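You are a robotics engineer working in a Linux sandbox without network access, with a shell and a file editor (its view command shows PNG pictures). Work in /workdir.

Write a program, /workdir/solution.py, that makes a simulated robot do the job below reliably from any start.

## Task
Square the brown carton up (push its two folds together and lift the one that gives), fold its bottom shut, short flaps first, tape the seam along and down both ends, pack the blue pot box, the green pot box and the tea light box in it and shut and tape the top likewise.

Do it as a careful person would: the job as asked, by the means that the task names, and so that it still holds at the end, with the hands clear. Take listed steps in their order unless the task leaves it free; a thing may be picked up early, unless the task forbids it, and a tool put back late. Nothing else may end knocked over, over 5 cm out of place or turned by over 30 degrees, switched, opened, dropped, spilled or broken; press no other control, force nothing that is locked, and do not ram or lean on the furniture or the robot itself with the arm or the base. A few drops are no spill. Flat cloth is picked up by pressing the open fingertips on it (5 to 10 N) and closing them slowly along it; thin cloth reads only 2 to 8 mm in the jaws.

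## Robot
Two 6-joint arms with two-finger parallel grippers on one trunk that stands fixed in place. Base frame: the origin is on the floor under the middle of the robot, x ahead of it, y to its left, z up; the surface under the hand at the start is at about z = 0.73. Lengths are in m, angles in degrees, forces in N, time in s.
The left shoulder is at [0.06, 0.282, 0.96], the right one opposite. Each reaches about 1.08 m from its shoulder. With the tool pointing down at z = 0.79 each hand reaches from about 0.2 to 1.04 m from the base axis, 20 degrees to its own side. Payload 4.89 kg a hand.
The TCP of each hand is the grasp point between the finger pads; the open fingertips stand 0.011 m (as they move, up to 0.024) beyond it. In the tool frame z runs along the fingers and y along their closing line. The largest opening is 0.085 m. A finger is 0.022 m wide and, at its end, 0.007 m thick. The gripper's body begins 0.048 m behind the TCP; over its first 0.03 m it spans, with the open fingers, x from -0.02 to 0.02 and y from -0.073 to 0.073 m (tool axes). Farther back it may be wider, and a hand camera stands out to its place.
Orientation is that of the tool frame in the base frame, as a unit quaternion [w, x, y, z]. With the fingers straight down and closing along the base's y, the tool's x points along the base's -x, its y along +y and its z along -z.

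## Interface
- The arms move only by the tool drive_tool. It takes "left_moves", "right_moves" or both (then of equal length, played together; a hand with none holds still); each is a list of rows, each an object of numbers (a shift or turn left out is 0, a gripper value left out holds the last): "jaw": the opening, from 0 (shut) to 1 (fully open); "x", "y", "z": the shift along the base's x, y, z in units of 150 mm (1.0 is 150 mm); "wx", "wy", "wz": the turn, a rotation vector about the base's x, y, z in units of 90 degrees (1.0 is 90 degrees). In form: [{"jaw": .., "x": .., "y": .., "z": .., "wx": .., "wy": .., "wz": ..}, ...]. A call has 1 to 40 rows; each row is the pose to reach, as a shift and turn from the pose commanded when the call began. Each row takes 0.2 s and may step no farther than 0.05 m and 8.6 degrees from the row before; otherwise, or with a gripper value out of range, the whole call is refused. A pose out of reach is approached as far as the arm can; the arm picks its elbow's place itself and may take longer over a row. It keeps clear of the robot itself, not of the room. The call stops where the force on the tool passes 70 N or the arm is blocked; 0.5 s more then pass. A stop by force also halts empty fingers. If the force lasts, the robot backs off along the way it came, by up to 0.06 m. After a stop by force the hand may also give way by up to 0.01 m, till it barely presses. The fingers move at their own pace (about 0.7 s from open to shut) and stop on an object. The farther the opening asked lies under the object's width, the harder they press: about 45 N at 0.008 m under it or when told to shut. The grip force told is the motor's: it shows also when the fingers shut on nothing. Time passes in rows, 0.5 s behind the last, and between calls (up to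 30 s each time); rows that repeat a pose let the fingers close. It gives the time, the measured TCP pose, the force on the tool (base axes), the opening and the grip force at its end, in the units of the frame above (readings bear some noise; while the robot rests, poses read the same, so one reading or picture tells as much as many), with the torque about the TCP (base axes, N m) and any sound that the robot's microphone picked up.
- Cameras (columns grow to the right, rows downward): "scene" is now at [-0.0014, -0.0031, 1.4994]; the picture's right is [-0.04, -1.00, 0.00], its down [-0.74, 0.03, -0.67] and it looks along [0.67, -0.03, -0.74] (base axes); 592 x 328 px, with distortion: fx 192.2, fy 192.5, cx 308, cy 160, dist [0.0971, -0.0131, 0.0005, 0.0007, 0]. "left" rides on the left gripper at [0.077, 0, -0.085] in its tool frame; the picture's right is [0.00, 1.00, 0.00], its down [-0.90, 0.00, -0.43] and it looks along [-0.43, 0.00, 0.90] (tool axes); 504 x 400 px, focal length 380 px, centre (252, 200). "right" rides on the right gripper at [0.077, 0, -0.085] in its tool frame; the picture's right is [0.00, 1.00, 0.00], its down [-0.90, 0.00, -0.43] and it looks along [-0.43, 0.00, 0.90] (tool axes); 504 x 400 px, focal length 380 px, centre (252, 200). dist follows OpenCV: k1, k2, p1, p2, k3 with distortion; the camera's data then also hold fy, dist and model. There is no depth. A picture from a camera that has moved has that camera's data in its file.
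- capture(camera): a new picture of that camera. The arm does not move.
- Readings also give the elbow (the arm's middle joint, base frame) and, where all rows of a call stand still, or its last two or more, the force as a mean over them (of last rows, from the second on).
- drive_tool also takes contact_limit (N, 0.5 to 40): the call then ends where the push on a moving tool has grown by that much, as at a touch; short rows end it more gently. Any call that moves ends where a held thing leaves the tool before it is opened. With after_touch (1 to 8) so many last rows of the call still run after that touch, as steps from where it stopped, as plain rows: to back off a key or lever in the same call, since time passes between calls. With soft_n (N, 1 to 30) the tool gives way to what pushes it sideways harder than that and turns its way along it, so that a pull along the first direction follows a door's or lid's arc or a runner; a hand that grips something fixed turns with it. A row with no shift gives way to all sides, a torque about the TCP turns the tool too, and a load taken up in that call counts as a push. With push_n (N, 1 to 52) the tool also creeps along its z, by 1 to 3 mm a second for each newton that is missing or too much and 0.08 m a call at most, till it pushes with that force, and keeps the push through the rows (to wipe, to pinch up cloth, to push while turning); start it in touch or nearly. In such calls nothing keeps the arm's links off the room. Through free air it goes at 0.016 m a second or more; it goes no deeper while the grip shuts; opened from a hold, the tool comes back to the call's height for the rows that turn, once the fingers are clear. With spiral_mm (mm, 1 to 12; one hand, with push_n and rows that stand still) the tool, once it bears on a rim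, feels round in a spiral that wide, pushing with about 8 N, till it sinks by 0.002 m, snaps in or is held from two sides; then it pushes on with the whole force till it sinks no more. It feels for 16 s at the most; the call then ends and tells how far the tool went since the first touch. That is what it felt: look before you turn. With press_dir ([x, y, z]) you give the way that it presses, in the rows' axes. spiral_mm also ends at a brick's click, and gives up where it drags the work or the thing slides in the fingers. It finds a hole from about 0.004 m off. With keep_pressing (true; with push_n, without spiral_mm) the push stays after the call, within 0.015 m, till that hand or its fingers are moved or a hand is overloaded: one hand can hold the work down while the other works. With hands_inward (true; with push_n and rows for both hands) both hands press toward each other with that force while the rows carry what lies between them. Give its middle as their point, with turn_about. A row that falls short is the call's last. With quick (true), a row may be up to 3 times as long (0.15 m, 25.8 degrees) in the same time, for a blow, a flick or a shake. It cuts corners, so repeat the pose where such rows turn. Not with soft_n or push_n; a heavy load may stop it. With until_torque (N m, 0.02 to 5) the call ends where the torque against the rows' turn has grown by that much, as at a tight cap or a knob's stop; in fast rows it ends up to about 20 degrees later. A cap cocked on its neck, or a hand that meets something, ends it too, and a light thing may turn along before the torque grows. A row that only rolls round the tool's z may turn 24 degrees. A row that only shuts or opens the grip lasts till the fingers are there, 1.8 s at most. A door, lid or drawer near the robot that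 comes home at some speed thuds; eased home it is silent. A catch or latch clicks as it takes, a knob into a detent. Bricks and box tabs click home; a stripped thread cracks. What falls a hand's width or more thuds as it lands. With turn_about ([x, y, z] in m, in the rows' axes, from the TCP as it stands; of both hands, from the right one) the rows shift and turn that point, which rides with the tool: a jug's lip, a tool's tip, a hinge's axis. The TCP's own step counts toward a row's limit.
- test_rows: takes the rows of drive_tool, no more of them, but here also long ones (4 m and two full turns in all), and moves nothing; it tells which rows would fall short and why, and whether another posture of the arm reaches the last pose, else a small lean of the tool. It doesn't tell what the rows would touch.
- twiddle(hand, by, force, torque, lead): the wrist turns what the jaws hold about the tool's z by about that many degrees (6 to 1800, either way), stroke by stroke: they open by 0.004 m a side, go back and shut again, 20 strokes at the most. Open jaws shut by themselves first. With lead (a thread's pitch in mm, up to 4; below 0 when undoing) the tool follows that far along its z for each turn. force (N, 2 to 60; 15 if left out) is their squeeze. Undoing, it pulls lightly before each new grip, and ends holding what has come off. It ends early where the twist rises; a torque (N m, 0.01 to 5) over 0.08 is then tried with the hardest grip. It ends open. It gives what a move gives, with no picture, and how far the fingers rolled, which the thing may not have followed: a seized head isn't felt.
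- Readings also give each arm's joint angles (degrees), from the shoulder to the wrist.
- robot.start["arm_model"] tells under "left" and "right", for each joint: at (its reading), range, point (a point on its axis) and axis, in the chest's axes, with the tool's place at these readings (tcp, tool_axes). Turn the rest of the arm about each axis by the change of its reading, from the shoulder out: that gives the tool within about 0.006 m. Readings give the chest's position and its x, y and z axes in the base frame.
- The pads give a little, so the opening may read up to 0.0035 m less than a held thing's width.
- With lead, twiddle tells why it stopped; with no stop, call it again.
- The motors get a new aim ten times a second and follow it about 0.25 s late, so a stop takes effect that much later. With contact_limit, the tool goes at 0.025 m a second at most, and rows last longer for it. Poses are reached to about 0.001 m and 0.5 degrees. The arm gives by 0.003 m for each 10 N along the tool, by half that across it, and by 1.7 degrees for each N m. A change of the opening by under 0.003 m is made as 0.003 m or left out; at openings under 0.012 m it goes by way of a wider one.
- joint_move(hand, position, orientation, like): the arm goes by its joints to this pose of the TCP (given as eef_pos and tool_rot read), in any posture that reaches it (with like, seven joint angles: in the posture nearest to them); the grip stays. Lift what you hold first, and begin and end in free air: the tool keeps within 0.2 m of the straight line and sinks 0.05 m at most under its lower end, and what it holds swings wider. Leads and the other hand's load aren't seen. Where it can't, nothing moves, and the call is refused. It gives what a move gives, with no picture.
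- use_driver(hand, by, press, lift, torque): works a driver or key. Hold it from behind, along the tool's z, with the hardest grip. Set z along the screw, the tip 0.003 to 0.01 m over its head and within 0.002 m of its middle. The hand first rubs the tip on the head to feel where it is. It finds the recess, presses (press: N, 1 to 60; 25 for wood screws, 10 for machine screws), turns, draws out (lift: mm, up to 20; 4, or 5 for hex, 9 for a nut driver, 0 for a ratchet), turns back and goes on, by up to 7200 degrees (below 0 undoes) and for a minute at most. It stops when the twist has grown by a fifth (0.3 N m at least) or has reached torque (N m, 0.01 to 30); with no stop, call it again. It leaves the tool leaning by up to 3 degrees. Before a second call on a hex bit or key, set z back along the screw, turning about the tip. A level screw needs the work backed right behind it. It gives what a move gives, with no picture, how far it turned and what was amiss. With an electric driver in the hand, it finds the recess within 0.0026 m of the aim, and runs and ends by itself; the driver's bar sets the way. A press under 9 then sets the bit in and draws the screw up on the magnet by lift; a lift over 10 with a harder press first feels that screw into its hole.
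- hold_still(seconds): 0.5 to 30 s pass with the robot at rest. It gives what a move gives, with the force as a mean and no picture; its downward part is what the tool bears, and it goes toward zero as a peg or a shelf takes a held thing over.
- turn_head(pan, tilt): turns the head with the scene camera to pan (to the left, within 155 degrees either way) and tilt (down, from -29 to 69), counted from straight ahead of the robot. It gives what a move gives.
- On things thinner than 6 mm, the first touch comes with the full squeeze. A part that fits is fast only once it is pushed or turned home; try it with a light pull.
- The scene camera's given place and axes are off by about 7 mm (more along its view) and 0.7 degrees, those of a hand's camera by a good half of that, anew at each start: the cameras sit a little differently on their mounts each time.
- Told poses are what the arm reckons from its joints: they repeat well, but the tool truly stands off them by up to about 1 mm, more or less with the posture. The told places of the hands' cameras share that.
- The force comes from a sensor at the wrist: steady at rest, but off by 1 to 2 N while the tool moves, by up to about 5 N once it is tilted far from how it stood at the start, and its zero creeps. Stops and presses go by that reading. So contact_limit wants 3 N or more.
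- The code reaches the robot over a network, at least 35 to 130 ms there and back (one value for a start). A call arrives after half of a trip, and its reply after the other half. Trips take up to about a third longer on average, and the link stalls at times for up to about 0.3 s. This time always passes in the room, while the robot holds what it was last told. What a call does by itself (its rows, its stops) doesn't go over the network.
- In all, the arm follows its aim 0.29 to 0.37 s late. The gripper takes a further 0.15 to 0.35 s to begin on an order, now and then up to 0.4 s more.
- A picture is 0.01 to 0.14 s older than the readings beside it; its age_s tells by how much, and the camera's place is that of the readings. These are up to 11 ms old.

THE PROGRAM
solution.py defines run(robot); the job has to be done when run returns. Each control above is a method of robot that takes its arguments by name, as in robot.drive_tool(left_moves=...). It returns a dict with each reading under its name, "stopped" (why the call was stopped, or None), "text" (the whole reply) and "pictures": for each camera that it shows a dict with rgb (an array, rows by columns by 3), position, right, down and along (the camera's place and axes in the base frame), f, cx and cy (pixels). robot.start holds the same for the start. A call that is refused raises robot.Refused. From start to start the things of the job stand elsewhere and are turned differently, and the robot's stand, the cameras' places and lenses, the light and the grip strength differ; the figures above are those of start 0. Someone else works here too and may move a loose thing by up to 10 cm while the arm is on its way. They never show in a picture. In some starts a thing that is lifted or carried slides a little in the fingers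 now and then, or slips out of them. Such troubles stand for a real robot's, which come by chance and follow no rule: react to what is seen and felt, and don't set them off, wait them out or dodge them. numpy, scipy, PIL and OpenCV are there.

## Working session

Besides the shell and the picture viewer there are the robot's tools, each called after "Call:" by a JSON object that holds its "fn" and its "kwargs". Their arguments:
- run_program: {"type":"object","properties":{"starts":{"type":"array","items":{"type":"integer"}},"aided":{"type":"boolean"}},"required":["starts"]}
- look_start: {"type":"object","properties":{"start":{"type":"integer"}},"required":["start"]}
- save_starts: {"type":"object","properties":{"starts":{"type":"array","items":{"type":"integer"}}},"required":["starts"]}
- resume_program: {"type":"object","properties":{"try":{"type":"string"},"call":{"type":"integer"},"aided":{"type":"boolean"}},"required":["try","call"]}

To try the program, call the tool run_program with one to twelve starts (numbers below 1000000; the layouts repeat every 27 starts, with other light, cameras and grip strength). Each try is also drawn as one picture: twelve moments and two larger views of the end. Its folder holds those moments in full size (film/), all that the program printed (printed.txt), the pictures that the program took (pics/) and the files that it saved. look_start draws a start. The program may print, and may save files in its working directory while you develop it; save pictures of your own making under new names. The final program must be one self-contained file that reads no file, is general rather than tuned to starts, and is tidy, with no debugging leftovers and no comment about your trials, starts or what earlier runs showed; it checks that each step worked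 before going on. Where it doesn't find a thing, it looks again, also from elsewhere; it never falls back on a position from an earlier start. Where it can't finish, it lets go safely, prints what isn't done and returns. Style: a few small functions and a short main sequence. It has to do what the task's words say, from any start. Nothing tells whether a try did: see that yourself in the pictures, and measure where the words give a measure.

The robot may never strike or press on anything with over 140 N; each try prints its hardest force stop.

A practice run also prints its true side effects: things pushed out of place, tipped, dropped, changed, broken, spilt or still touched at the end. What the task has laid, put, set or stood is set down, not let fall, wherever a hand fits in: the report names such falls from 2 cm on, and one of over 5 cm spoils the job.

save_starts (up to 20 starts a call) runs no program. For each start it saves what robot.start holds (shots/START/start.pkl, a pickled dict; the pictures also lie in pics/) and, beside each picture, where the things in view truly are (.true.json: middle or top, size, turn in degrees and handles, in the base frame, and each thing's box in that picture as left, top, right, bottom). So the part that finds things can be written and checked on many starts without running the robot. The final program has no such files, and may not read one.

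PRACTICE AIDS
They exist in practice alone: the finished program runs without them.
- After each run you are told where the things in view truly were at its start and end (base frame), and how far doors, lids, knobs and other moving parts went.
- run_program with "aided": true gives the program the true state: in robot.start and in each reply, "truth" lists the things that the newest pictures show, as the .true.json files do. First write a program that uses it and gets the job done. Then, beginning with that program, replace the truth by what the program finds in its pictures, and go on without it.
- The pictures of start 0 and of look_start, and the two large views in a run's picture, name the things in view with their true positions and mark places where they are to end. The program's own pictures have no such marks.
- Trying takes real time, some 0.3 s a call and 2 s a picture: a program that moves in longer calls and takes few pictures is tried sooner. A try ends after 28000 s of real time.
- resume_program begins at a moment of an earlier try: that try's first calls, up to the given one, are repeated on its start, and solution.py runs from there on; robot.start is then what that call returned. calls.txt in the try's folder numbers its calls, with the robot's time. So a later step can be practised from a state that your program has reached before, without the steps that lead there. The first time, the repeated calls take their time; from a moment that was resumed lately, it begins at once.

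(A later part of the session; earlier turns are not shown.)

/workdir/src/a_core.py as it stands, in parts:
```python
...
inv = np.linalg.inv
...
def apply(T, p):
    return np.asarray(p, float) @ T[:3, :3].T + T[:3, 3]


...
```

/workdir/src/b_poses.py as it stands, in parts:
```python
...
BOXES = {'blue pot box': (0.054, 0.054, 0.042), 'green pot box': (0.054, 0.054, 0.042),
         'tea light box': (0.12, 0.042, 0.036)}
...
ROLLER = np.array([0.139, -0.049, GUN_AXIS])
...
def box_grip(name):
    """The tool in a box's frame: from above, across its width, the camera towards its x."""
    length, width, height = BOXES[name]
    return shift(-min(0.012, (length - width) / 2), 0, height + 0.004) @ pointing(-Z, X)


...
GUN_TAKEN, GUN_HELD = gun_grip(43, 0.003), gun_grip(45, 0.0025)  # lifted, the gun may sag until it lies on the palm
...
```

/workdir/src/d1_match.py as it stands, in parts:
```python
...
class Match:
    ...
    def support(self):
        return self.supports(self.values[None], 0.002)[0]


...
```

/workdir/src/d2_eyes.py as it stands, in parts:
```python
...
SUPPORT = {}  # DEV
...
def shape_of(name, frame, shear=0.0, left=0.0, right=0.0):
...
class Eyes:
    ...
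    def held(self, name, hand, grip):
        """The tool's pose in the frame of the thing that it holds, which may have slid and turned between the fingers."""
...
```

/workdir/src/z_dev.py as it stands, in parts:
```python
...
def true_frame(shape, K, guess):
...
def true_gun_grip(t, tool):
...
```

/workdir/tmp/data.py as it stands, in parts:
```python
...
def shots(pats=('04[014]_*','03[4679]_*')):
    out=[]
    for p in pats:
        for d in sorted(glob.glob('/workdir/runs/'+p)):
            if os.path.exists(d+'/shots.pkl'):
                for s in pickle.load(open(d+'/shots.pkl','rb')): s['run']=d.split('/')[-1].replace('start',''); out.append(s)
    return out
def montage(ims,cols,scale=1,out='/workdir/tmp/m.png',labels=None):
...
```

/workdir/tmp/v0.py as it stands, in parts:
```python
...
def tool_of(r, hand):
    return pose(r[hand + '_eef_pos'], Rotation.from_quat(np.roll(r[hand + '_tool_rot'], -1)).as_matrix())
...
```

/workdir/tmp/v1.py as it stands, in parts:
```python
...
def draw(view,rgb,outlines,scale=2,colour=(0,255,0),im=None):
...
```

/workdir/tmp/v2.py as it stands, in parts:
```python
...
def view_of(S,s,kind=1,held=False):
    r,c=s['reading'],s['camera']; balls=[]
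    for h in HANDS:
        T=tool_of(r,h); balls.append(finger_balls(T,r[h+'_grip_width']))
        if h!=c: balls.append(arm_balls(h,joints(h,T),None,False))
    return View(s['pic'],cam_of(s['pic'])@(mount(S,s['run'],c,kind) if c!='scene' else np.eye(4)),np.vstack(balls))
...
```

```bash
cd /workdir; cat src/z_dev.py build.sh tmp/dry.py tmp/load.py tmp/dryall.sh tmp/resume.py tmp/log.sh
```

```text
# ---------------------------------------------------------------- DEV: logging
import pickle, traceback, sys
np.set_printoptions(precision=3, suppress=True, linewidth=220)


def off(A, B):
    D = inv(A) @ B
    return '[%.1f %.1f %.1f mm %.1f deg]' % (*(D[:3, 3] * 1000), azimuth(D[:3, 0]))


def tool_of(r, hand):
    return pose(r[hand + '_eef_pos'], Rotation.from_quat(np.roll(r[hand + '_tool_rot'], -1)).as_matrix())


def nearest_yaw(T, guess, period):
    if guess is None:
        return T
    d = azimuth(T[:3, 0]) - azimuth(guess[:3, 0])
    return T @ turn(Z, wrap(d, period) - d)


def true_frame(shape, K, guess):
    if shape in BOXES:
        t = K.get(shape)
        return t and nearest_yaw(pose(np.array(t['centre']) - [0, 0, BOXES[shape][2] / 2]) @ turn(Z, t['yaw']), guess, 180 if 'tea' in shape else 90)
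    if shape == 'tape gun':
        t = K.get('red tape gun')
        return t and pose([*t['centre'][:2], t['centre'][2] - GUN_AXIS]) @ turn(Z, t['yaw'])
    if shape == 'flat carton':
        t = K.get('brown carton inside')
        return t and pose([*t['top'][:2], 0.742]) @ turn(Z, t['yaw']) @ shift(0.07, 0.045) @ turn(Z, 180)
    c = lambda n: np.array(K[n]['centre']) if n in K else None
    f, b, l, r = (c('brown carton' + n) for n in ('', ' back wall', ' left wall', ' right wall'))
    pairs = [(p, q) for p, q in ((f, b), (l, r)) if p is not None and q is not None]
    if not pairs:
        return None
    mid = np.mean([p + q for p, q in pairs], axis=0) / 2
    g = azimuth(guess[:3, 0])
    yaws = [wrap(azimuth(p - q) + (90 if p is f else 0) - g, 180) for p, q in pairs]
    return pose([*mid[:2], guess[2, 3]]) @ turn(Z, g + yaws[-1])


def true_gun_grip(t, tool):
    from scipy.optimize import least_squares
    G = lambda x: shift(x[1], 0, x[2]) @ gun_grip(x[0], 0.003)
    def res(x):
        T = tool @ inv(G(x))
        return np.r_[apply(T, (0, 0, GUN_AXIS)) - t['centre'], apply(T, (-0.093, -0.018, GUN_AXIS)) - t['handles'][0], 0.001 * (np.degrees(np.arccos(T[2, 2])) - t['tilt']), x[2] * 0.5]
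    s = least_squares(res, [45, 0, 0], x_scale=[1, 0.001, 0.001])
    print('  true gun grip: lean %.1f along %.1f up %.1f  res' % (s.x[0], s.x[1] * 1000, s.x[2] * 1000), (s.fun * 1000).round(1))
    return G(s.x)


def inspect_ends(job):
    c, blocks = job.carton, job.bench.blocks(True)
    for s in (1, -1):
        point, stand = apply(c, (0.1 * s, 0, -0.03)), job.stand()
        views = [{h: viewing(point, -c[:3, :3] @ [s * cosd(a), sind(a), 0] * slant - Z, d, heading(b))} for h in HANDS for slant in (1.0, 0.7) for a in (0, 25, -25)
                 for d in (0.3, 0.24) for b in range(0, 360, 45)]
        def cost(v):
            (h, q), = angles(v).items()
            other = [arm_balls(o, stand[o], None, True) for o in HANDS if o != h]
            return abs(q - stand[h]).max() / 100 + 3 * (-(v[h] @ CAMERA)[2, 2]) - 200 * min(ENOUGH, *margins({h: q}, blocks, {}, True, other))
        v = min(views, key=cost)
        job.travel(v, 0.085)
        job.arms.robot.capture(camera=next(iter(v)))
        job.rest(*v)


def carton_state(K):
    return ' '.join('%s=%s' % (''.join(w[0] for w in n.split()[2:]), t['now']) for n, t in sorted(K.items()) if 'carton' in n and 'now' in t)


class Logged:
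    def __init__(self, robot):
        self.r, self.start, self.Refused, self.n, self.last, self.shots = robot, robot.start, robot.Refused, globals().get('FIRST', 0), robot.start, []

    def __getattr__(self, name):
        def call(**kw):
            st = [f.name for f in traceback.extract_stack()]
            tag = '>'.join(x for x in st[st.index('run') + 2:-1] if x not in ('glide', 'slide', 'swing', 'shut_and_tape', '<lambda>', 'snap', 'call', 'step'))
            out = getattr(self.r, name)(**kw)
            self.n += 1
            if name == 'capture':
                t = out.get('truth') or []
                K = {x['name']: x for x in (t['things'] if isinstance(t, dict) else t)}
                print('%3d %s %s  %s' % (self.n, tag, kw['camera'], carton_state(K)))
                fr, ctx = sys._getframe(), {}
                while fr:
                    if fr.f_code.co_name in ('find', 'held'):
                        ctx = {k: fr.f_locals.get(k) for k in ('shape', 'guess', 'grip')}
                    fr = fr.f_back
                self.shots.append(dict(ctx, n=self.n, tag=tag, camera=kw['camera'], pic=out['pictures'][kw['camera']], truth=K,
                                       reading={k: v for k, v in self.last.items() if k not in ('pictures', 'truth', 'arm_model')}))
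                return out
            self.last = out
            hands = [h for h in HANDS if h + '_moves' in kw] or HANDS
            heard = [l for l in out['text'].splitlines() if 'heard' in l]
            print('%3d t%.0f %s x%d %s %s %s' % (self.n, out['time_s'], tag, len(kw.get(hands[0] + '_moves', [])), ' '.join(
                '%s p%s F%s w%.4f g%.0f' % (h[0].upper(), np.array(out[h + '_eef_pos']), np.round(out[h + '_force'], 1), out[h + '_grip_width'], out[h + '_grip_force'])
                for h in hands), 'STOP ' + out['stopped'] if out['stopped'] else ' '.join(l for l in out['text'].splitlines() if 'reach' in l), ' '.join(heard)))
            return out
        return call


plain_run, STATES = run, []


def recorded(name):
    plain = getattr(Job, name)

    def step(job, *args):
        state = {k: v for k, v in vars(job).items() if k not in ('arms', 'eyes')}
        eyes = {k: v for k, v in vars(job.eyes).items() if k not in ('robot', 'arms')}
        state = dict(state, bench=job.bench and vars(job.bench), opening=vars(state['opening']) if state.get('opening') else None)
        STATES.append((job.arms.robot.n, name, args, pickle.dumps((state, eyes, job.arms.aim))))
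        return plain(job, *args)
    setattr(Job, name, step)


for _name in ('make_room', 'square_up', 'fold_short_flaps', 'fold_long_flaps', 'take_gun', 'run_tape', 'return_gun', 'turn_over',
              'spread_long_flaps', 'pack'):
    recorded(_name)


def restored(robot, blob):
    state, eyes, aim = pickle.loads(blob)
    job = Job(robot)
    vars(job).update(state)
    vars(job.eyes).update(eyes)
    job.bench = Bench(None, None)
    vars(job.bench).update(state['bench'])
    job.opening = Opening(1, 30)
    vars(job.opening).update(state['opening'] or {})
    return job


def run(robot):
    logged = Logged(robot)
    try:
        plain_run(logged)
        logged.capture(camera='scene')
    except Exception:
        print(traceback.format_exc())
        for c in ('scene', 'left', 'right'):
            logged.capture(camera=c)
    pickle.dump(logged.shots, open('shots.pkl', 'wb'))
    pickle.dump(STATES, open('states.pkl', 'wb'))
# build.sh truth | dev | final
cd /workdir/src
case $1 in
truth) cat a_core.py b_poses.py c_plan.py d_truth.py e_steps.py z_dev.py;;
dev) cat a_core.py b_poses.py c_plan.py d1_match.py d2_eyes.py e_steps.py z_dev.py;;
final) cat a_core.py b_poses.py c_plan.py d1_match.py d2_eyes.py e_steps.py;;
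esac > ../solution.py
python3 -m py_compile ../solution.py && wc -l ../solution.py
"""kinematic dry run: ideal robot, ideal eyes; reports tight places"""
import sys,traceback; sys.path.insert(0,'/workdir/tmp')
import load; from load import *
exec(open('/workdir/src/e_steps.py').read(),load.__dict__)
import pickle
class Fake:
    Refused=RuntimeError
    def __init__(s,n):
        s.start=pickle.load(open(f'/workdir/shots/{n}/start.pkl','rb')); s.n=n; s.last={k:v for k,v in s.start.items() if k!='pictures'}; s.calls=0; s.t=0; s.worst={}; s.pics=0
        s.T={h:pose(s.last[h+'_eef_pos'],Rotation.from_quat(np.roll(s.last[h+'_tool_rot'],-1)).as_matrix()) for h in HANDS}; s.job=None
    def drive_tool(s,contact_limit=None,**kw):
        s.calls+=1; T0=dict(s.T); n=len(next(iter(kw.values()))); s.t+=0.2*n+0.7; assert n<=40
        st=[f.name for f in traceback.extract_stack()]; tag='>'.join(x for x in st[st.index('run')+1:-1] if x not in('glide','slide','swing','shut_and_tape','<lambda>'))
        for k in range(n):
            for h in HANDS:
                if h+'_moves' not in kw: continue
                r=kw[h+'_moves'][k]; T=pose(T0[h][:3,3]+0.15*np.array([r['x'],r['y'],r['z']]),Rotation.from_rotvec(np.radians([r['wx'],r['wy'],r['wz']])*90).as_matrix()@T0[h][:3,:3])
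                assert apart(T,s.T[h])<0.05 and norm(rotvec(T,s.T[h]))<8.6,(tag,apart(T,s.T[h]),norm(rotvec(T,s.T[h])))
                jump=abs(joints(h,T)-joints(h,s.T[h])).max()
                if jump>30: s.worst[tag+' JUMP']=(-jump,h)
                s.T[h]=T
                if 'jaw' in r: s.last[h+'_grip_width']=max(r['jaw']*0.085,0.022)
            b=s.job.bench
            if b:
                w=why(angles(s.T),b.blocks('travel' in tag),{h:l for h,l in b.loads.items() if 'travel' in tag or 'run_tape' in tag},'travel' in tag,[h for h in HANDS if h+'_moves' in kw])
                s.worst[tag]=min(s.worst.get(tag,(9,'')),w)
        for h in HANDS: s.last[h+'_eef_pos']=s.T[h][:3,3]; s.last[h+'_tool_rot']=np.roll(Rotation.from_matrix(s.T[h][:3,:3]).as_quat(),1); s.last[h+'_grip_force']=8
        return dict(s.last,stopped=None,text='heard: rip\nheard: snap')
class Eyes:
    def __init__(s,robot): s.r=robot
    def glance(s): b=bench_of(s.r.n); return Bench(b.board,b.board@shift(0,-0.3,0.121))
    def survey(s): return bench_of(s.r.n),flat_of(s.r.n),GIVES
    def find(s,shape,guess,hands): s.r.pics+=len(hands); return guess
    def held(s,shape,hand,grip): s.r.pics+=1; return grip
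zs=open('/workdir/src/z_dev.py').read(); exec(zs[zs.index('def inspect_ends'):zs.index('def carton_state')],load.__dict__); Fake.capture=lambda s,camera:None
load.Eyes=Eyes; GIVES=1
def feel(s,station,values,along,newtons,**o):
    k=int(len(values)*0.55); s.glide([station(values[0])]*3)
    for v in values[1:k+1]: s.glide([station(v)]*3)
    return values[k]
load.Arms.feel=feel; load.Job.roller=lambda s:[0,0.014]
init=load.Job.__init__
def init2(s,robot): init(s,robot); robot.job=s
load.Job.__init__=init2
r0=load.route
def route2(bench,start,goal):
    t=time.time(); w=r0(bench,start,goal); t=time.time()-t
    L=sum(max(abs(a[h]-b[h]).max() for h in goal) for a,b in zip(w,w[1:])); L0=max(abs(start[h]-goal[h]).max() for h in goal)
    P=[(h,a[h]+(b[h]-a[h])*u) for a,b in zip(w,w[1:]) for h in goal for u in np.linspace(0,1,12)]; top=max(arm_points(h,q)[0][2,3] for h,q in P)
    if t>4 or L>1.5*L0+20 or top>1.35: print('      route',[f.name for f in traceback.extract_stack()][-5:-2],'%.1f s'%t,len(w),round(L),round(L0),'top %.2f'%top,'elbow %.0f'%min(q[2] for h,q in P))
    return w
load.route=route2
for a in sys.argv[1:]:
    if a=='mirror': GIVES=-1; continue
    r=Fake(int(a)); t0=time.time(); err=''
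    try: load.run(r)
    except Exception as e: err=' TROUBLE %s at %s'%(e,[f.name for f in traceback.extract_tb(e.__traceback__)][2:])
    print('start',a,'calls',r.calls,'pics',r.pics,'sim %.0f s'%r.t,'cpu %.0f'%(time.time()-t0),err)
    for k,v in r.worst.items():
        if v[0]<0.008: print('     ',k,v)
import sys,time; sys.path.insert(0,'/workdir')
exec(''.join(open('/workdir/src/%s.py'%n).read() for n in ('a_core','b_poses','c_plan')))
import plan; from plan import WORLDS,layout
np.set_printoptions(precision=3,suppress=True,linewidth=200)
def flat_of(s):
    t=layout(s)['brown carton inside']; return pose([*t['top'][:2],0.742])@turn(Z,t['yaw'])@shift(0.07,0.045)@turn(Z,180)
def bench_of(s):
    B,leaf=WORLDS[s]; T=layout(s); b=Bench(B@turn(Z,180),leaf@turn(Z,180)); on=lambda t: pose([*t['centre'][:2],0.742])@turn(Z,t['yaw'])
    b.gun=on(T['red tape gun']) if 'red tape gun' in T else B@shift(-0.3)@turn(Z,85)
    b.boxes={n:on(T[n]) for n in BOXES}; return b
PART=['upper','elbow','fore','w1','w2','w3','knuckle','cam','fing','fing']
def why(qs,blocks,loads={},fingers=False,moving=HANDS):
    out=[]; arms=[]; n=10 if fingers else 8
    nm=lambda i: PART[i//6] if i<6*n else 'load'
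    for h,q in qs.items():
        b=arm_balls(h,q,loads.get(h),fingers); arms.append(b); l=(q[:,None]-JOINT_RANGE).dot([[1,0],[0,-1]]).min(axis=1)
        if h not in moving: continue
        out+=[(0.817*(1-cosd(q[2]/2))-0.004,h+' far'),(0.006*l.min(),h+' lim%d'%l.argmin()),(0.004*(82-abs(abs(q[4])-90)),h+' sing'),(from_trunk(*b[18:].T),h+' trunk')]
        for k,(T,half) in enumerate(blocks):
            d=norm(np.maximum(abs(apply(T,b[:,:3]))-half,0),axis=1)-b[:,3]; out.append((d.min(),'%s %s block%d'%(h,nm(d.argmin()),k)))
    if len(arms)==2:
        a,b=arms; d=norm(a[:,None,:3]-b[:,:3],axis=2)-a[:,None,3]-b[:,3]; i,j=np.unravel_index(d.argmin(),d.shape); out.append((d.min(),nm(i)+'-'+nm(j)))
    m=min(out); return round(float(m[0]),3),m[1]
cd /workdir; export OMP_NUM_THREADS=1 OPENBLAS_NUM_THREADS=1
(python3 tmp/dry.py $1 0 1 2 3 4 5 6 7 8 9 10 11 12 13 > tmp/o1.txt 2>&1 &  python3 tmp/dry.py $1 14 15 16 17 18 19 20 21 22 23 24 25 26 > tmp/o2.txt 2>&1; wait); cat tmp/o1.txt tmp/o2.txt | grep -v "place>travel.*load block"
"""resume.py truth|dev RUN method occurrence < code   (code runs with job, arms, robot)"""
import sys,glob,pickle,subprocess,base64,textwrap
mode,run,name,k=sys.argv[1:5]; d=glob.glob('/workdir/runs/%03d_*'%int(run))[0]
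S=pickle.load(open(d+'/states.pkl','rb')); n,_,args,blob=[s for s in S if s[1]==name][int(k)]
calls=[l.split() for l in open(d+'/calls.txt')]
while calls[n-1][3]=='capture': n-=1
subprocess.run(['bash','/workdir/build.sh',mode])
open('/workdir/solution.py','a').write('\n\nimport base64\nFIRST=%d\ndef plain_run(robot):\n    job=restored(robot,base64.b64decode(%r)); arms=job.arms\n'%(n,base64.b64encode(blob))+textwrap.indent(sys.stdin.read(),'    '))
print('try',d.split('/')[-1],'call',n)
# log.sh [width] [run dir pattern]
d=$(ls -d /workdir/runs/${2:-*}* | tail -1); echo $d; cut -c1-${1:-200} $d/printed.txt
```

```bash
cd /workdir; cat tmp/v0.py tmp/v1.py tmp/v2.py tmp/evalfind.py tmp/evshow.py tmp/data.py; ls runs
```

```text
import sys,pickle; sys.path.insert(0,'/workdir/tmp')
from data import *
src=''.join(open('/workdir/src/'+f).read() for f in ('a_core.py','b_poses.py','c_plan.py'))
exec(src)
def tool_of(r, hand):
    return pose(r[hand + '_eef_pos'], Rotation.from_quat(np.roll(r[hand + '_tool_rot'], -1)).as_matrix())
def cam_of(p): return pose(p['position'], np.array([p['right'],p['down'],p['along']]).T)
np.set_printoptions(precision=4,suppress=True,linewidth=200)
exec(open('/workdir/tmp/v0.py').read())
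exec(open('/workdir/src/d1_match.py').read())
import time
def draw(view,rgb,outlines,scale=2,colour=(0,255,0),im=None):
    if im is None:
        im=np.clip(((np.exp(view.colours)-20).clip(0)/255.)**0.7*255,0,255)
        im[~view.free]*=[0.7,0.7,1.0]; im[~view.free]+=[0,0,40]
        im=cv2.resize(im.clip(0,255).astype(np.uint8),None,fx=scale,fy=scale,interpolation=cv2.INTER_CUBIC)
    for (T,_,t),(P,d) in zip(outlines,view.marks(outlines)):
        for (u,v),k in zip(view.pixels(apply(inv(view.camera)@T,P)),d):
            if abs(u)<2000 and abs(v)<2000:
                c=(int((u+.5)*scale),int((v+.5)*scale)); cv2.circle(im,c,1,colour,-1)
                if t: cv2.line(im,c,(int(c[0]+4*cosd(15*k)),int(c[1]+4*sind(15*k))),colour,1)
    return im
exec(open('/workdir/tmp/v1.py').read())
exec(open('/workdir/src/d2_eyes.py').read())
z=open('/workdir/src/z_dev.py').read(); exec(z[z.index('def off'):z.index('def inspect_ends')])
import os
def calibrate(pics,six=True):
    vs=[View(p,PICTURE,np.zeros((0,4))) for p in pics]
    def F(v): return pose(PICTURE[:3,:3]@v[:3])@pose(R=Rotation.from_rotvec(np.radians(v[3:])).as_matrix())
    m=max((refined(vs,lambda v:fingers_shape(F(np.r_[v,0,0,0])),np.zeros(3),np.array([.003,.003,.005])) for _ in range(2)),key=lambda m:m.support())
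    m2=refined(vs,lambda v:fingers_shape(F(v)),np.r_[m.values,0,0,0],np.array([.001,.001,.001,.25,.25,.25]))
    return F(np.r_[m.values,0,0,0]),F(m2.values),m.support(),m2.support()
MP='/workdir/tmp/mounts.pkl'
MOUNTS=pickle.load(open(MP,'rb')) if os.path.exists(MP) else {}
def mount(S,run,h,kind=1):
    if (run,h) not in MOUNTS:
        pics=[s['pic'] for s in S if s['run']==run and s['camera']==h and s['reading'][h+'_grip_width']>0.084][:2]
        MOUNTS[run,h]=calibrate(pics) if pics else (np.eye(4),np.eye(4),0,0); pickle.dump(MOUNTS,open(MP,'wb'))
    return inv(PICTURE)@inv(MOUNTS[run,h][kind])@PICTURE if kind>=0 else np.eye(4)
def view_of(S,s,kind=1,held=False):
    r,c=s['reading'],s['camera']; balls=[]
    for h in HANDS:
        T=tool_of(r,h); balls.append(finger_balls(T,r[h+'_grip_width']))
        if h!=c: balls.append(arm_balls(h,joints(h,T),None,False))
    return View(s['pic'],cam_of(s['pic'])@(mount(S,s['run'],c,kind) if c!='scene' else np.eye(4)),np.vstack(balls))
def groups(S):
    out=[]
    for s in S:
        if s.get('shape') is None or s['shape'].startswith('dev'): continue
        if out and out[-1][-1]['run']==s['run'] and out[-1][-1]['n']==s['n']-1 and out[-1][-1]['tag']==s['tag']: out[-1].append(s)
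        else: out.append([s])
    return out
def truth_of(g):
    K={}
    for s in g: K.update(s['truth'])
    return K
class Fake:
    def __init__(s,start): s.start=start; s.queue={}; s.last=start
    def capture(s,camera): return {'pictures':{camera:s.queue[camera]}}
def fake_eyes(start):
    r=Fake(start); return Eyes(r,Arms(r))
def true_K(i):
    import json; K={}
    for c in ('scene','left','right'):
        t=json.load(open('/workdir/shots/%d/pics/000_%s.true.json'%(i,c))); t=t['things'] if isinstance(t,dict) else t
        K.update({x['name']:x for x in t})
    return K
def on(t,z=0.742,more=0): return pose([*t['centre'][:2],z])@turn(Z,t['yaw']+more)
exec(open('/workdir/src/d_truth.py').read().split('class ')[0])
def true_board(i): r=LAYOUTS[i%27]; return pose([*r[2:4],0.742])@turn(Z,r[4]+180)
exec(open('/workdir/tmp/v2.py').read())
cv2.setNumThreads(1)
S=shots(sys.argv[2:] or ['044_*']); part=int(sys.argv[1]); rng=np.random.default_rng(part); out=[]
for k,g in enumerate(groups(S)):
    s=g[0]
    if k%2!=part or s['guess'] is None or not re.search(os.environ.get('ONLY',''),s['shape']): continue
    T=true_frame(s['shape'],truth_of(g),s['guess']); known=T is not None
    if T is None: T=s['guess']
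    vs=[view_of(S,x,0) for x in g if x['camera']!='scene']; n=s['shape']; t=time.time()
    r=sightings(vs,n,s['guess'],(0.11,0.11),range(-40,41,8)); t=time.time()-t
    far=s['guess']@pose(heading(rng.uniform(0,360))*rng.uniform(0.02,0.1))@turn(Z,rng.uniform(-20,20))
    r2=sightings(vs,n,far,(0.11,0.11),range(-40,41,8))
    def err(r):
        if not r: return np.array([999,999,999])
        D=inv(T)@r[0][0]; return np.array([D[0,3]*1000,D[1,3]*1000,wrap(azimuth(D[:3,0]),90 if 'pot' in n else 180)])
    wrong=[x[1] for x in r+r2 if apart(x[0],T)>0.012]
    out.append(dict(k=k,run=s['run'],n=s['n'],shape=n,tag=s['tag'].split('>')[-2],e=err(r),sup=r[0][1] if r else 0,e2=err(r2),sup2=r2[0][1] if r2 else 0,wrong=max(wrong+[0]),t=t,known=known,vals=r[0][2].values if r else None))
pickle.dump(out,open('/workdir/tmp/ev%d.pkl'%part,'wb'))
import pickle,numpy as np,collections
np.set_printoptions(precision=1,suppress=True,linewidth=200)
R=sum((pickle.load(open('/workdir/tmp/ev%d.pkl'%i,'rb')) for i in (0,1)),[])
D=collections.defaultdict(list)
for r in R: D['box' if 'box' in r['shape'] else r['shape'],r['tag']].append(r)
for k,rs in sorted(D.items()):
    e=np.array([r['e'] for r in rs if r['known']] or [[0,0,0]]); sup=[r['sup'] for r in rs]
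    print('%-34s n%2d rms %s max %s sup %.2f..%.2f wrong<=%.2f refound %d t%.1f'%(' '.join(k),len(rs),np.sqrt((e**2).mean(0)),abs(e).max(0),min(sup),max(sup),max(r['wrong'] for r in rs),sum(np.hypot(*r['e2'][:2])<6 for r in rs),np.mean([r['t'] for r in rs])))
for r in R:
    if np.hypot(*r['e'][:2])>4.5 or abs(r['e'][2])>2: print(r['k'],r['run'],r['n'],r['shape'],r['tag'],r['e'],round(r['sup'],2),r['known'],r['vals'] if r['vals'] is None else r['vals'][3:])
import pickle,glob,collections,os
def shots(pats=('04[014]_*','03[4679]_*')):
    out=[]
    for p in pats:
        for d in sorted(glob.glob('/workdir/runs/'+p)):
            if os.path.exists(d+'/shots.pkl'):
                for s in pickle.load(open(d+'/shots.pkl','rb')): s['run']=d.split('/')[-1].replace('start',''); out.append(s)
    return out
def montage(ims,cols,scale=1,out='/workdir/tmp/m.png',labels=None):
    import cv2,numpy as np
    ims=[cv2.resize(np.ascontiguousarray(i[...,::-1] if i.ndim==3 else np.dstack([i]*3)),None,fx=scale,fy=scale,interpolation=cv2.INTER_AREA) for i in ims]
    H=max(i.shape[0] for i in ims); W=max(i.shape[1] for i in ims); m=np.zeros(((len(ims)+cols-1)//cols*H,cols*W,3),np.uint8)
    for k,im in enumerate(ims):
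        if labels: cv2.putText(im,str(labels[k]),(3,13),0,0.42,(0,255,255),1)
        m[k//cols*H:k//cols*H+im.shape[0],k%cols*W:k%cols*W+im.shape[1]]=im
    cv2.imwrite(out,m)
003_start4
004_start4
005_start4
006_start4
007_start4
008_start4
009_start4
010_start4
011_start4
012_start4
013_start4
014_start4
015_start4
016_start4
017_start4
018_start4
019_start4
020_start4
021_start4
022_start4
023_start4
024_start4
025_start4
026_start4
027_start4
028_start4
029_start4
030_start4
031_start4
032_start4
033_start4
034_start4
035_start4
036_start4
037_start4
038_start4
039_start4
040_start27
040_start28
040_start29
040_start34
041_start27
041_start28
041_start29
041_start34
042_start4
043_start4
044_start54
044_start55
044_start56
044_start59
044_start62
044_start64
044_start71
044_start76
044_start79
044_start80
```

```bash
cd /workdir; export OMP_NUM_THREADS=1 OPENBLAS_NUM_THREADS=1; cat > tmp/evalheld.py <<'EOF'
exec(open('/workdir/tmp/v2.py').read())
cv2.setNumThreads(1)
S=shots(['044_*','041_*']); ims=[]; labels=[]
only_=sys.argv[1]
import io,contextlib
for s in S:
    if s.get('grip') is None or not re.search(only_,s['shape']): continue
    h=s['camera']; name=s['shape']; v=view_of(S,s,0); tool=tool_of(s['reading'],h)
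    class A: 
        def measured(self,hand): return tool
    e=Eyes(None,A()); e.view=lambda c:v
    nominal=GUN_HELD if 'gun' in name else box_grip(name)
    t=time.time(); g=e.held(name,h,nominal); t=time.time()-t; m=SUPPORT[name]
    if 'gun' in name:
        if 'red tape gun' in s['truth']:
            with contextlib.redirect_stdout(io.StringIO()): tg=true_gun_grip(s['truth']['red tape gun'],tool)
        else: tg=None
        def lean(g): return np.degrees(np.arctan2(g[0,2],-g[2,2]))
        gg=g if g is not None else nominal
        d=(apply(inv(gg),ROLLER)-apply(inv(tg),ROLLER))@tg[:3,:3].T*1000 if tg is not None else None
        print(s['run'],s['n'],'sup %.2f'%m.support(),'vals',m.values*[1000,1000,1],'lean %.1f'%lean(gg),'true',None if tg is None else round(lean(tg),1),'roller err (gun axes)',None if d is None else d.round(1),'%.1fs'%t)
    else:
        gg=g if g is not None else nominal
        tr=s['truth'].get(name); c=apply(tool@inv(gg),(0,0,BOXES[name][2]/2))
        print(s['run'],s['n'],name,'sup %.2f'%m.support(),'vals',(m.values*[1000,1000,1]).round(1),'err',None if tr is None else ((c-tr['centre'])@tool[:3,:3]*1000).round(1),'nominal err',None if tr is None else ((apply(tool@inv(nominal),(0,0,BOXES[name][2]/2))-tr['centre'])@tool[:3,:3]*1000).round(1),None if tr is None else tr.get('tilt'))
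    ims.append(draw(v,None,shape_of(name,tool@inv(gg)),1)); labels.append('%s %d'%(s['run'],s['n']))
montage(ims[:12],4,0.9,labels=labels)
EOF
python3 tmp/evalheld.py gun
```

```text
044_54 150 sup 0.59 vals [-1.794  -1.7347  2.0206] lean 47.0 true 45.5 roller err (gun axes) [ 0.1 -0.  -6.4] 2.0s
044_54 179 sup 0.58 vals [-1.2915 -1.085   0.3239] lean 45.3 true 44.5 roller err (gun axes) [-0.2  0.  -3.7] 2.1s
044_54 350 sup 0.56 vals [-1.539  -1.7475  0.762 ] lean 45.8 true 44.8 roller err (gun axes) [ 0.8  0.  -5.1] 1.9s
044_54 381 sup 0.56 vals [-1.5954 -1.2317  0.4234] lean 45.4 true 43.9 roller err (gun axes) [ 0.1  0.  -6.4] 1.9s
044_62 85 sup 0.63 vals [-1.0623 -0.6764  1.1519] lean 46.2 true 46.0 roller err (gun axes) [-0.5 -0.  -0.9] 1.9s
044_62 115 sup 0.59 vals [-2.4543  0.2296  1.0564] lean 46.1 true 46.0 roller err (gun axes) [0.2 0.  0.7] 1.7s
044_62 282 sup 0.62 vals [-0.3525 -1.8002  0.4619] lean 45.5 true 46.0 roller err (gun axes) [0.3 0.  1.2] 1.7s
044_62 314 sup 0.58 vals [-1.0609 -0.4221  0.6009] lean 45.6 true 45.5 roller err (gun axes) [0.3 0.  0.2] 1.9s
044_71 99 sup 0.61 vals [-0.9989 -1.1556 -0.2733] lean 44.7 true 44.2 roller err (gun axes) [ 0.3  0.  -2.8] 1.9s
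044_71 129 sup 0.59 vals [-0.176  -2.0944  0.5891] lean 45.6 true 44.0 roller err (gun axes) [ 0.6  0.  -7.6] 2.0s
044_71 301 sup 0.59 vals [-0.7821 -0.7891  1.5   ] lean 46.5 true 44.7 roller err (gun axes) [ 0.1 -0.  -7.4] 2.0s
044_71 332 sup 0.57 vals [-1.1467  2.2317  0.7014] lean 45.7 true 44.3 roller err (gun axes) [-1.2 -0.  -3.2] 1.9s
044_76 98 sup 0.61 vals [ 0.1628  1.0915 -0.5458] lean 44.5 true 43.2 roller err (gun axes) [ 0.4  0.  -3.6] 2.0s
044_76 128 sup 0.58 vals [0.0282 0.8263 1.649 ] lean 46.6 true 43.7 roller err (gun axes) [  0.1   0.  -10. ] 2.0s
044_76 298 sup 0.61 vals [ 1.5899 -1.2959 -1.0388] lean 44.0 true 43.2 roller err (gun axes) [ 0.4  0.  -3.4] 1.9s
044_76 328 sup 0.57 vals [-0.4247  2.4091 -0.1925] lean 44.8 true 42.8 roller err (gun axes) [-0.9  0.  -4.1] 1.9s
044_79 100 sup 0.62 vals [-0.0824 -0.9132 -1.307 ] lean 43.7 true 43.2 roller err (gun axes) [ 0.4  0.  -2. ] 1.9s
044_79 130 sup 0.63 vals [-0.1662 -0.1868 -1.9586] lean 43.0 true 43.0 roller err (gun axes) [0.5 0.  0.5] 2.0s
044_79 300 sup 0.64 vals [-2.2912 -1.7966  0.1815] lean 45.2 true 45.4 roller err (gun axes) [-0.   0.   0.9] 2.0s
044_79 332 sup 0.60 vals [-2.5892 -0.1899  0.5725] lean 45.6 true 45.1 roller err (gun axes) [-0.2  0.  -0.3] 2.0s
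041_28 143 sup 0.63 vals [-3.0301 -3.3508 -2.7835] lean 42.2 true 40.8 roller err (gun axes) [ 0.7 -0.  -5.3] 1.8s
041_34 83 sup 0.58 vals [ 0.4521 -2.4245 -4.3056] lean 40.7 true 38.0 roller err (gun axes) [  1.5   0.  -11.1] 1.7s
```

View /workdir/tmp/m.png

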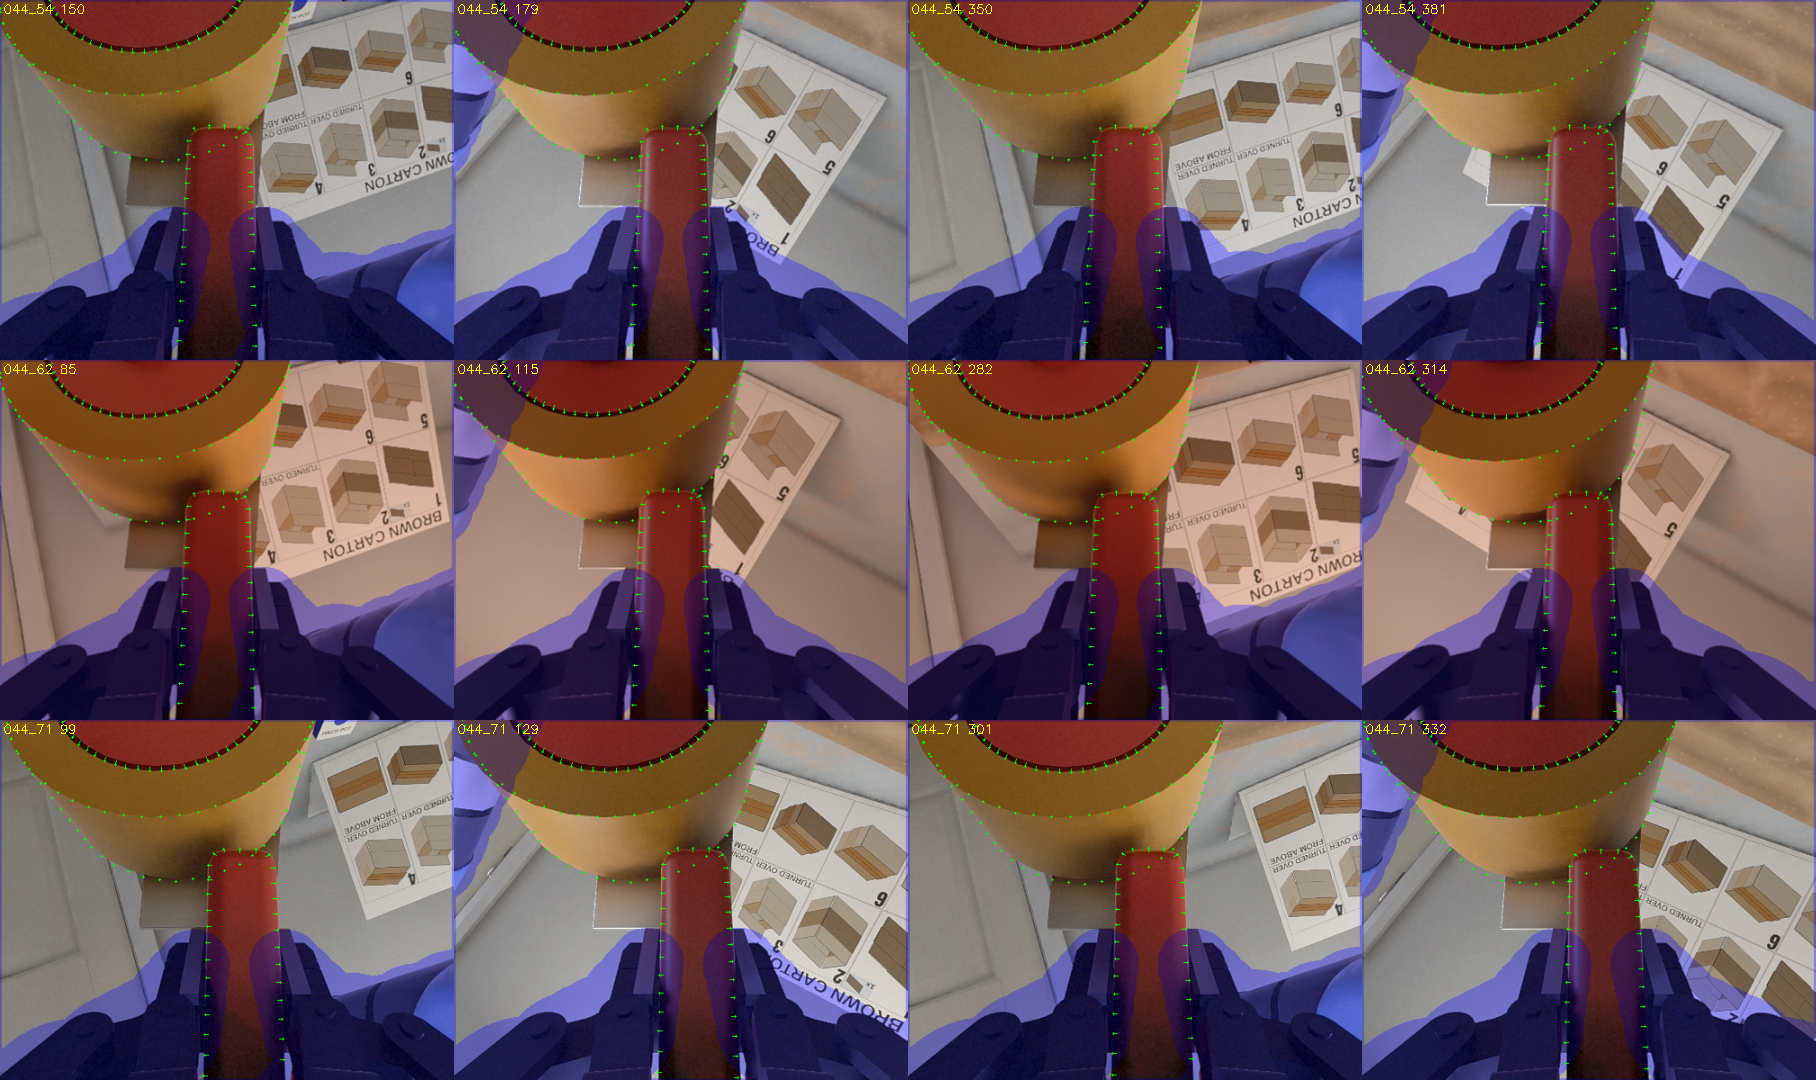

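```bash
cd /workdir; export OMP_NUM_THREADS=1 OPENBLAS_NUM_THREADS=1; cat tmp/geofit.py; cat > tmp/t1.py <<'EOF'
exec(open('/workdir/tmp/v2.py').read())
S=shots(['044_start62','044_start54','044_start79']); ims=[]
for s in S:
    if s.get('shape')=='tape gun' and s.get('guess') is not None and s['camera']!='scene' and 'red tape gun' in s['truth']:
        v=view_of(S,s,0); T=true_frame('tape gun',s['truth'],None)
        ims.append(draw(v,None,shape_of('tape gun',T),1.5)); print(s['run'],s['n'],s['truth']['red tape gun'])
montage(ims[:2]+ims[4:6],2,1)
EOF
python3 tmp/t1.py | tail -3
```

```text
exec(open('/workdir/tmp/v2.py').read())
S=shots(['044_*']); kind=sys.argv[1]
sets={'gun':(lambda n:n=='tape gun',['hx0','hx1','hw','hh','hz','hr','rx','ry','rr','rz1','hub','hubz']),
 'box':(lambda n:n in BOXES,['pot','boxz']),
 'flat':(lambda n:n=='flat carton',['fl','fw','fz','ffl','fww','sx','sw']),
 'carton':(lambda n:'carton' in n and 'flat' not in n,['wl','ws','kl','ks','al','as_','bl','bs','hl','hs'])}
test,keys=sets[kind]; items=[]
gs=[g for g in groups(S) if test(g[0]['shape']) and g[0]['guess'] is not None]
if kind=='carton': gs=gs[::2]
for g in gs:
    s=g[0]; T=true_frame(s['shape'],truth_of(g),s['guess'])
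    if T is None: continue
    items.append([s,T,[view_of(S,x,0) for x in g if x['camera']!='scene'],None])
if kind=='gun':
    for g in groups(S):
        s=g[0]
        if s['shape']=='tape gun' and s['guess'] is None and 'red tape gun' in s['truth']:
            tool=tool_of(s['reading'],'left'); items.append([s,tool@inv(true_gun_grip(s['truth']['red tape gun'],tool)),[view_of(S,s,0)],None])
def sh(it): return lambda v: shape_of(it[0]['shape'],moved(it[1],v),*v[3:])
for rnd in range(2):
    for it in items:
        sp=spread_of(it[0]['shape'])*1.0
        if kind=='gun': sp=np.array([0.0005,0.0005,0.3])
        it[3]=refined(it[2],sh(it),np.zeros(len(sp)) if it[3] is None else it[3].values,sp)
        for v in it[2]:
            for k in list(v.maps):
                if k[1]!=1: del v.maps[k]
    V=np.array([it[3].values for it in items])*([1000,1000]+[1]*(len(sp)-2)); print(len(items),'mean',V.mean(0).round(2),'sd',V.std(0).round(2))
    def tot():
        r=[]
        for it in items:

            m=Match(it[2],lambda x:sh(it)(it[3].values),np.zeros(1)); st,se=m.look_up(np.zeros((1,1)),0.0002); r.append(st[se].mean())
        return np.mean(r)
    cur=tot(); print(cur)
    for step in ((0.002,0.0007) if rnd==0 else (0.0005,)):
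        for k in keys:
            for sg in (1,-1):
                while True:
                    G[k]+=sg*step; t=tot()
                    if t>cur: cur=t
                    else: G[k]-=sg*step; break
    print({k:round(G[k],4) for k in keys},cur)
044_79 94 {'name': 'red tape gun', 'centre': [0.88, 0.291, 0.771], 'size': [0.307, 0.125, 0.058], 'yaw': -50.0, 'tilt': 0, 'foot_top_z': [0.742, 0.8], 'handles': [[0.806, 0.351, 0.771]]}
044_79 291 {'name': 'red tape gun', 'centre': [0.879, 0.29, 0.771], 'size': [0.307, 0.125, 0.058], 'yaw': -51.0, 'tilt': 0, 'foot_top_z': [0.742, 0.8], 'handles': [[0.806, 0.351, 0.771]]}
044_79 294 {'name': 'red tape gun', 'centre': [0.879, 0.29, 0.771], 'size': [0.307, 0.125, 0.058], 'yaw': -51.0, 'tilt': 0, 'foot_top_z': [0.742, 0.8], 'handles': [[0.806, 0.351, 0.771]]}
```

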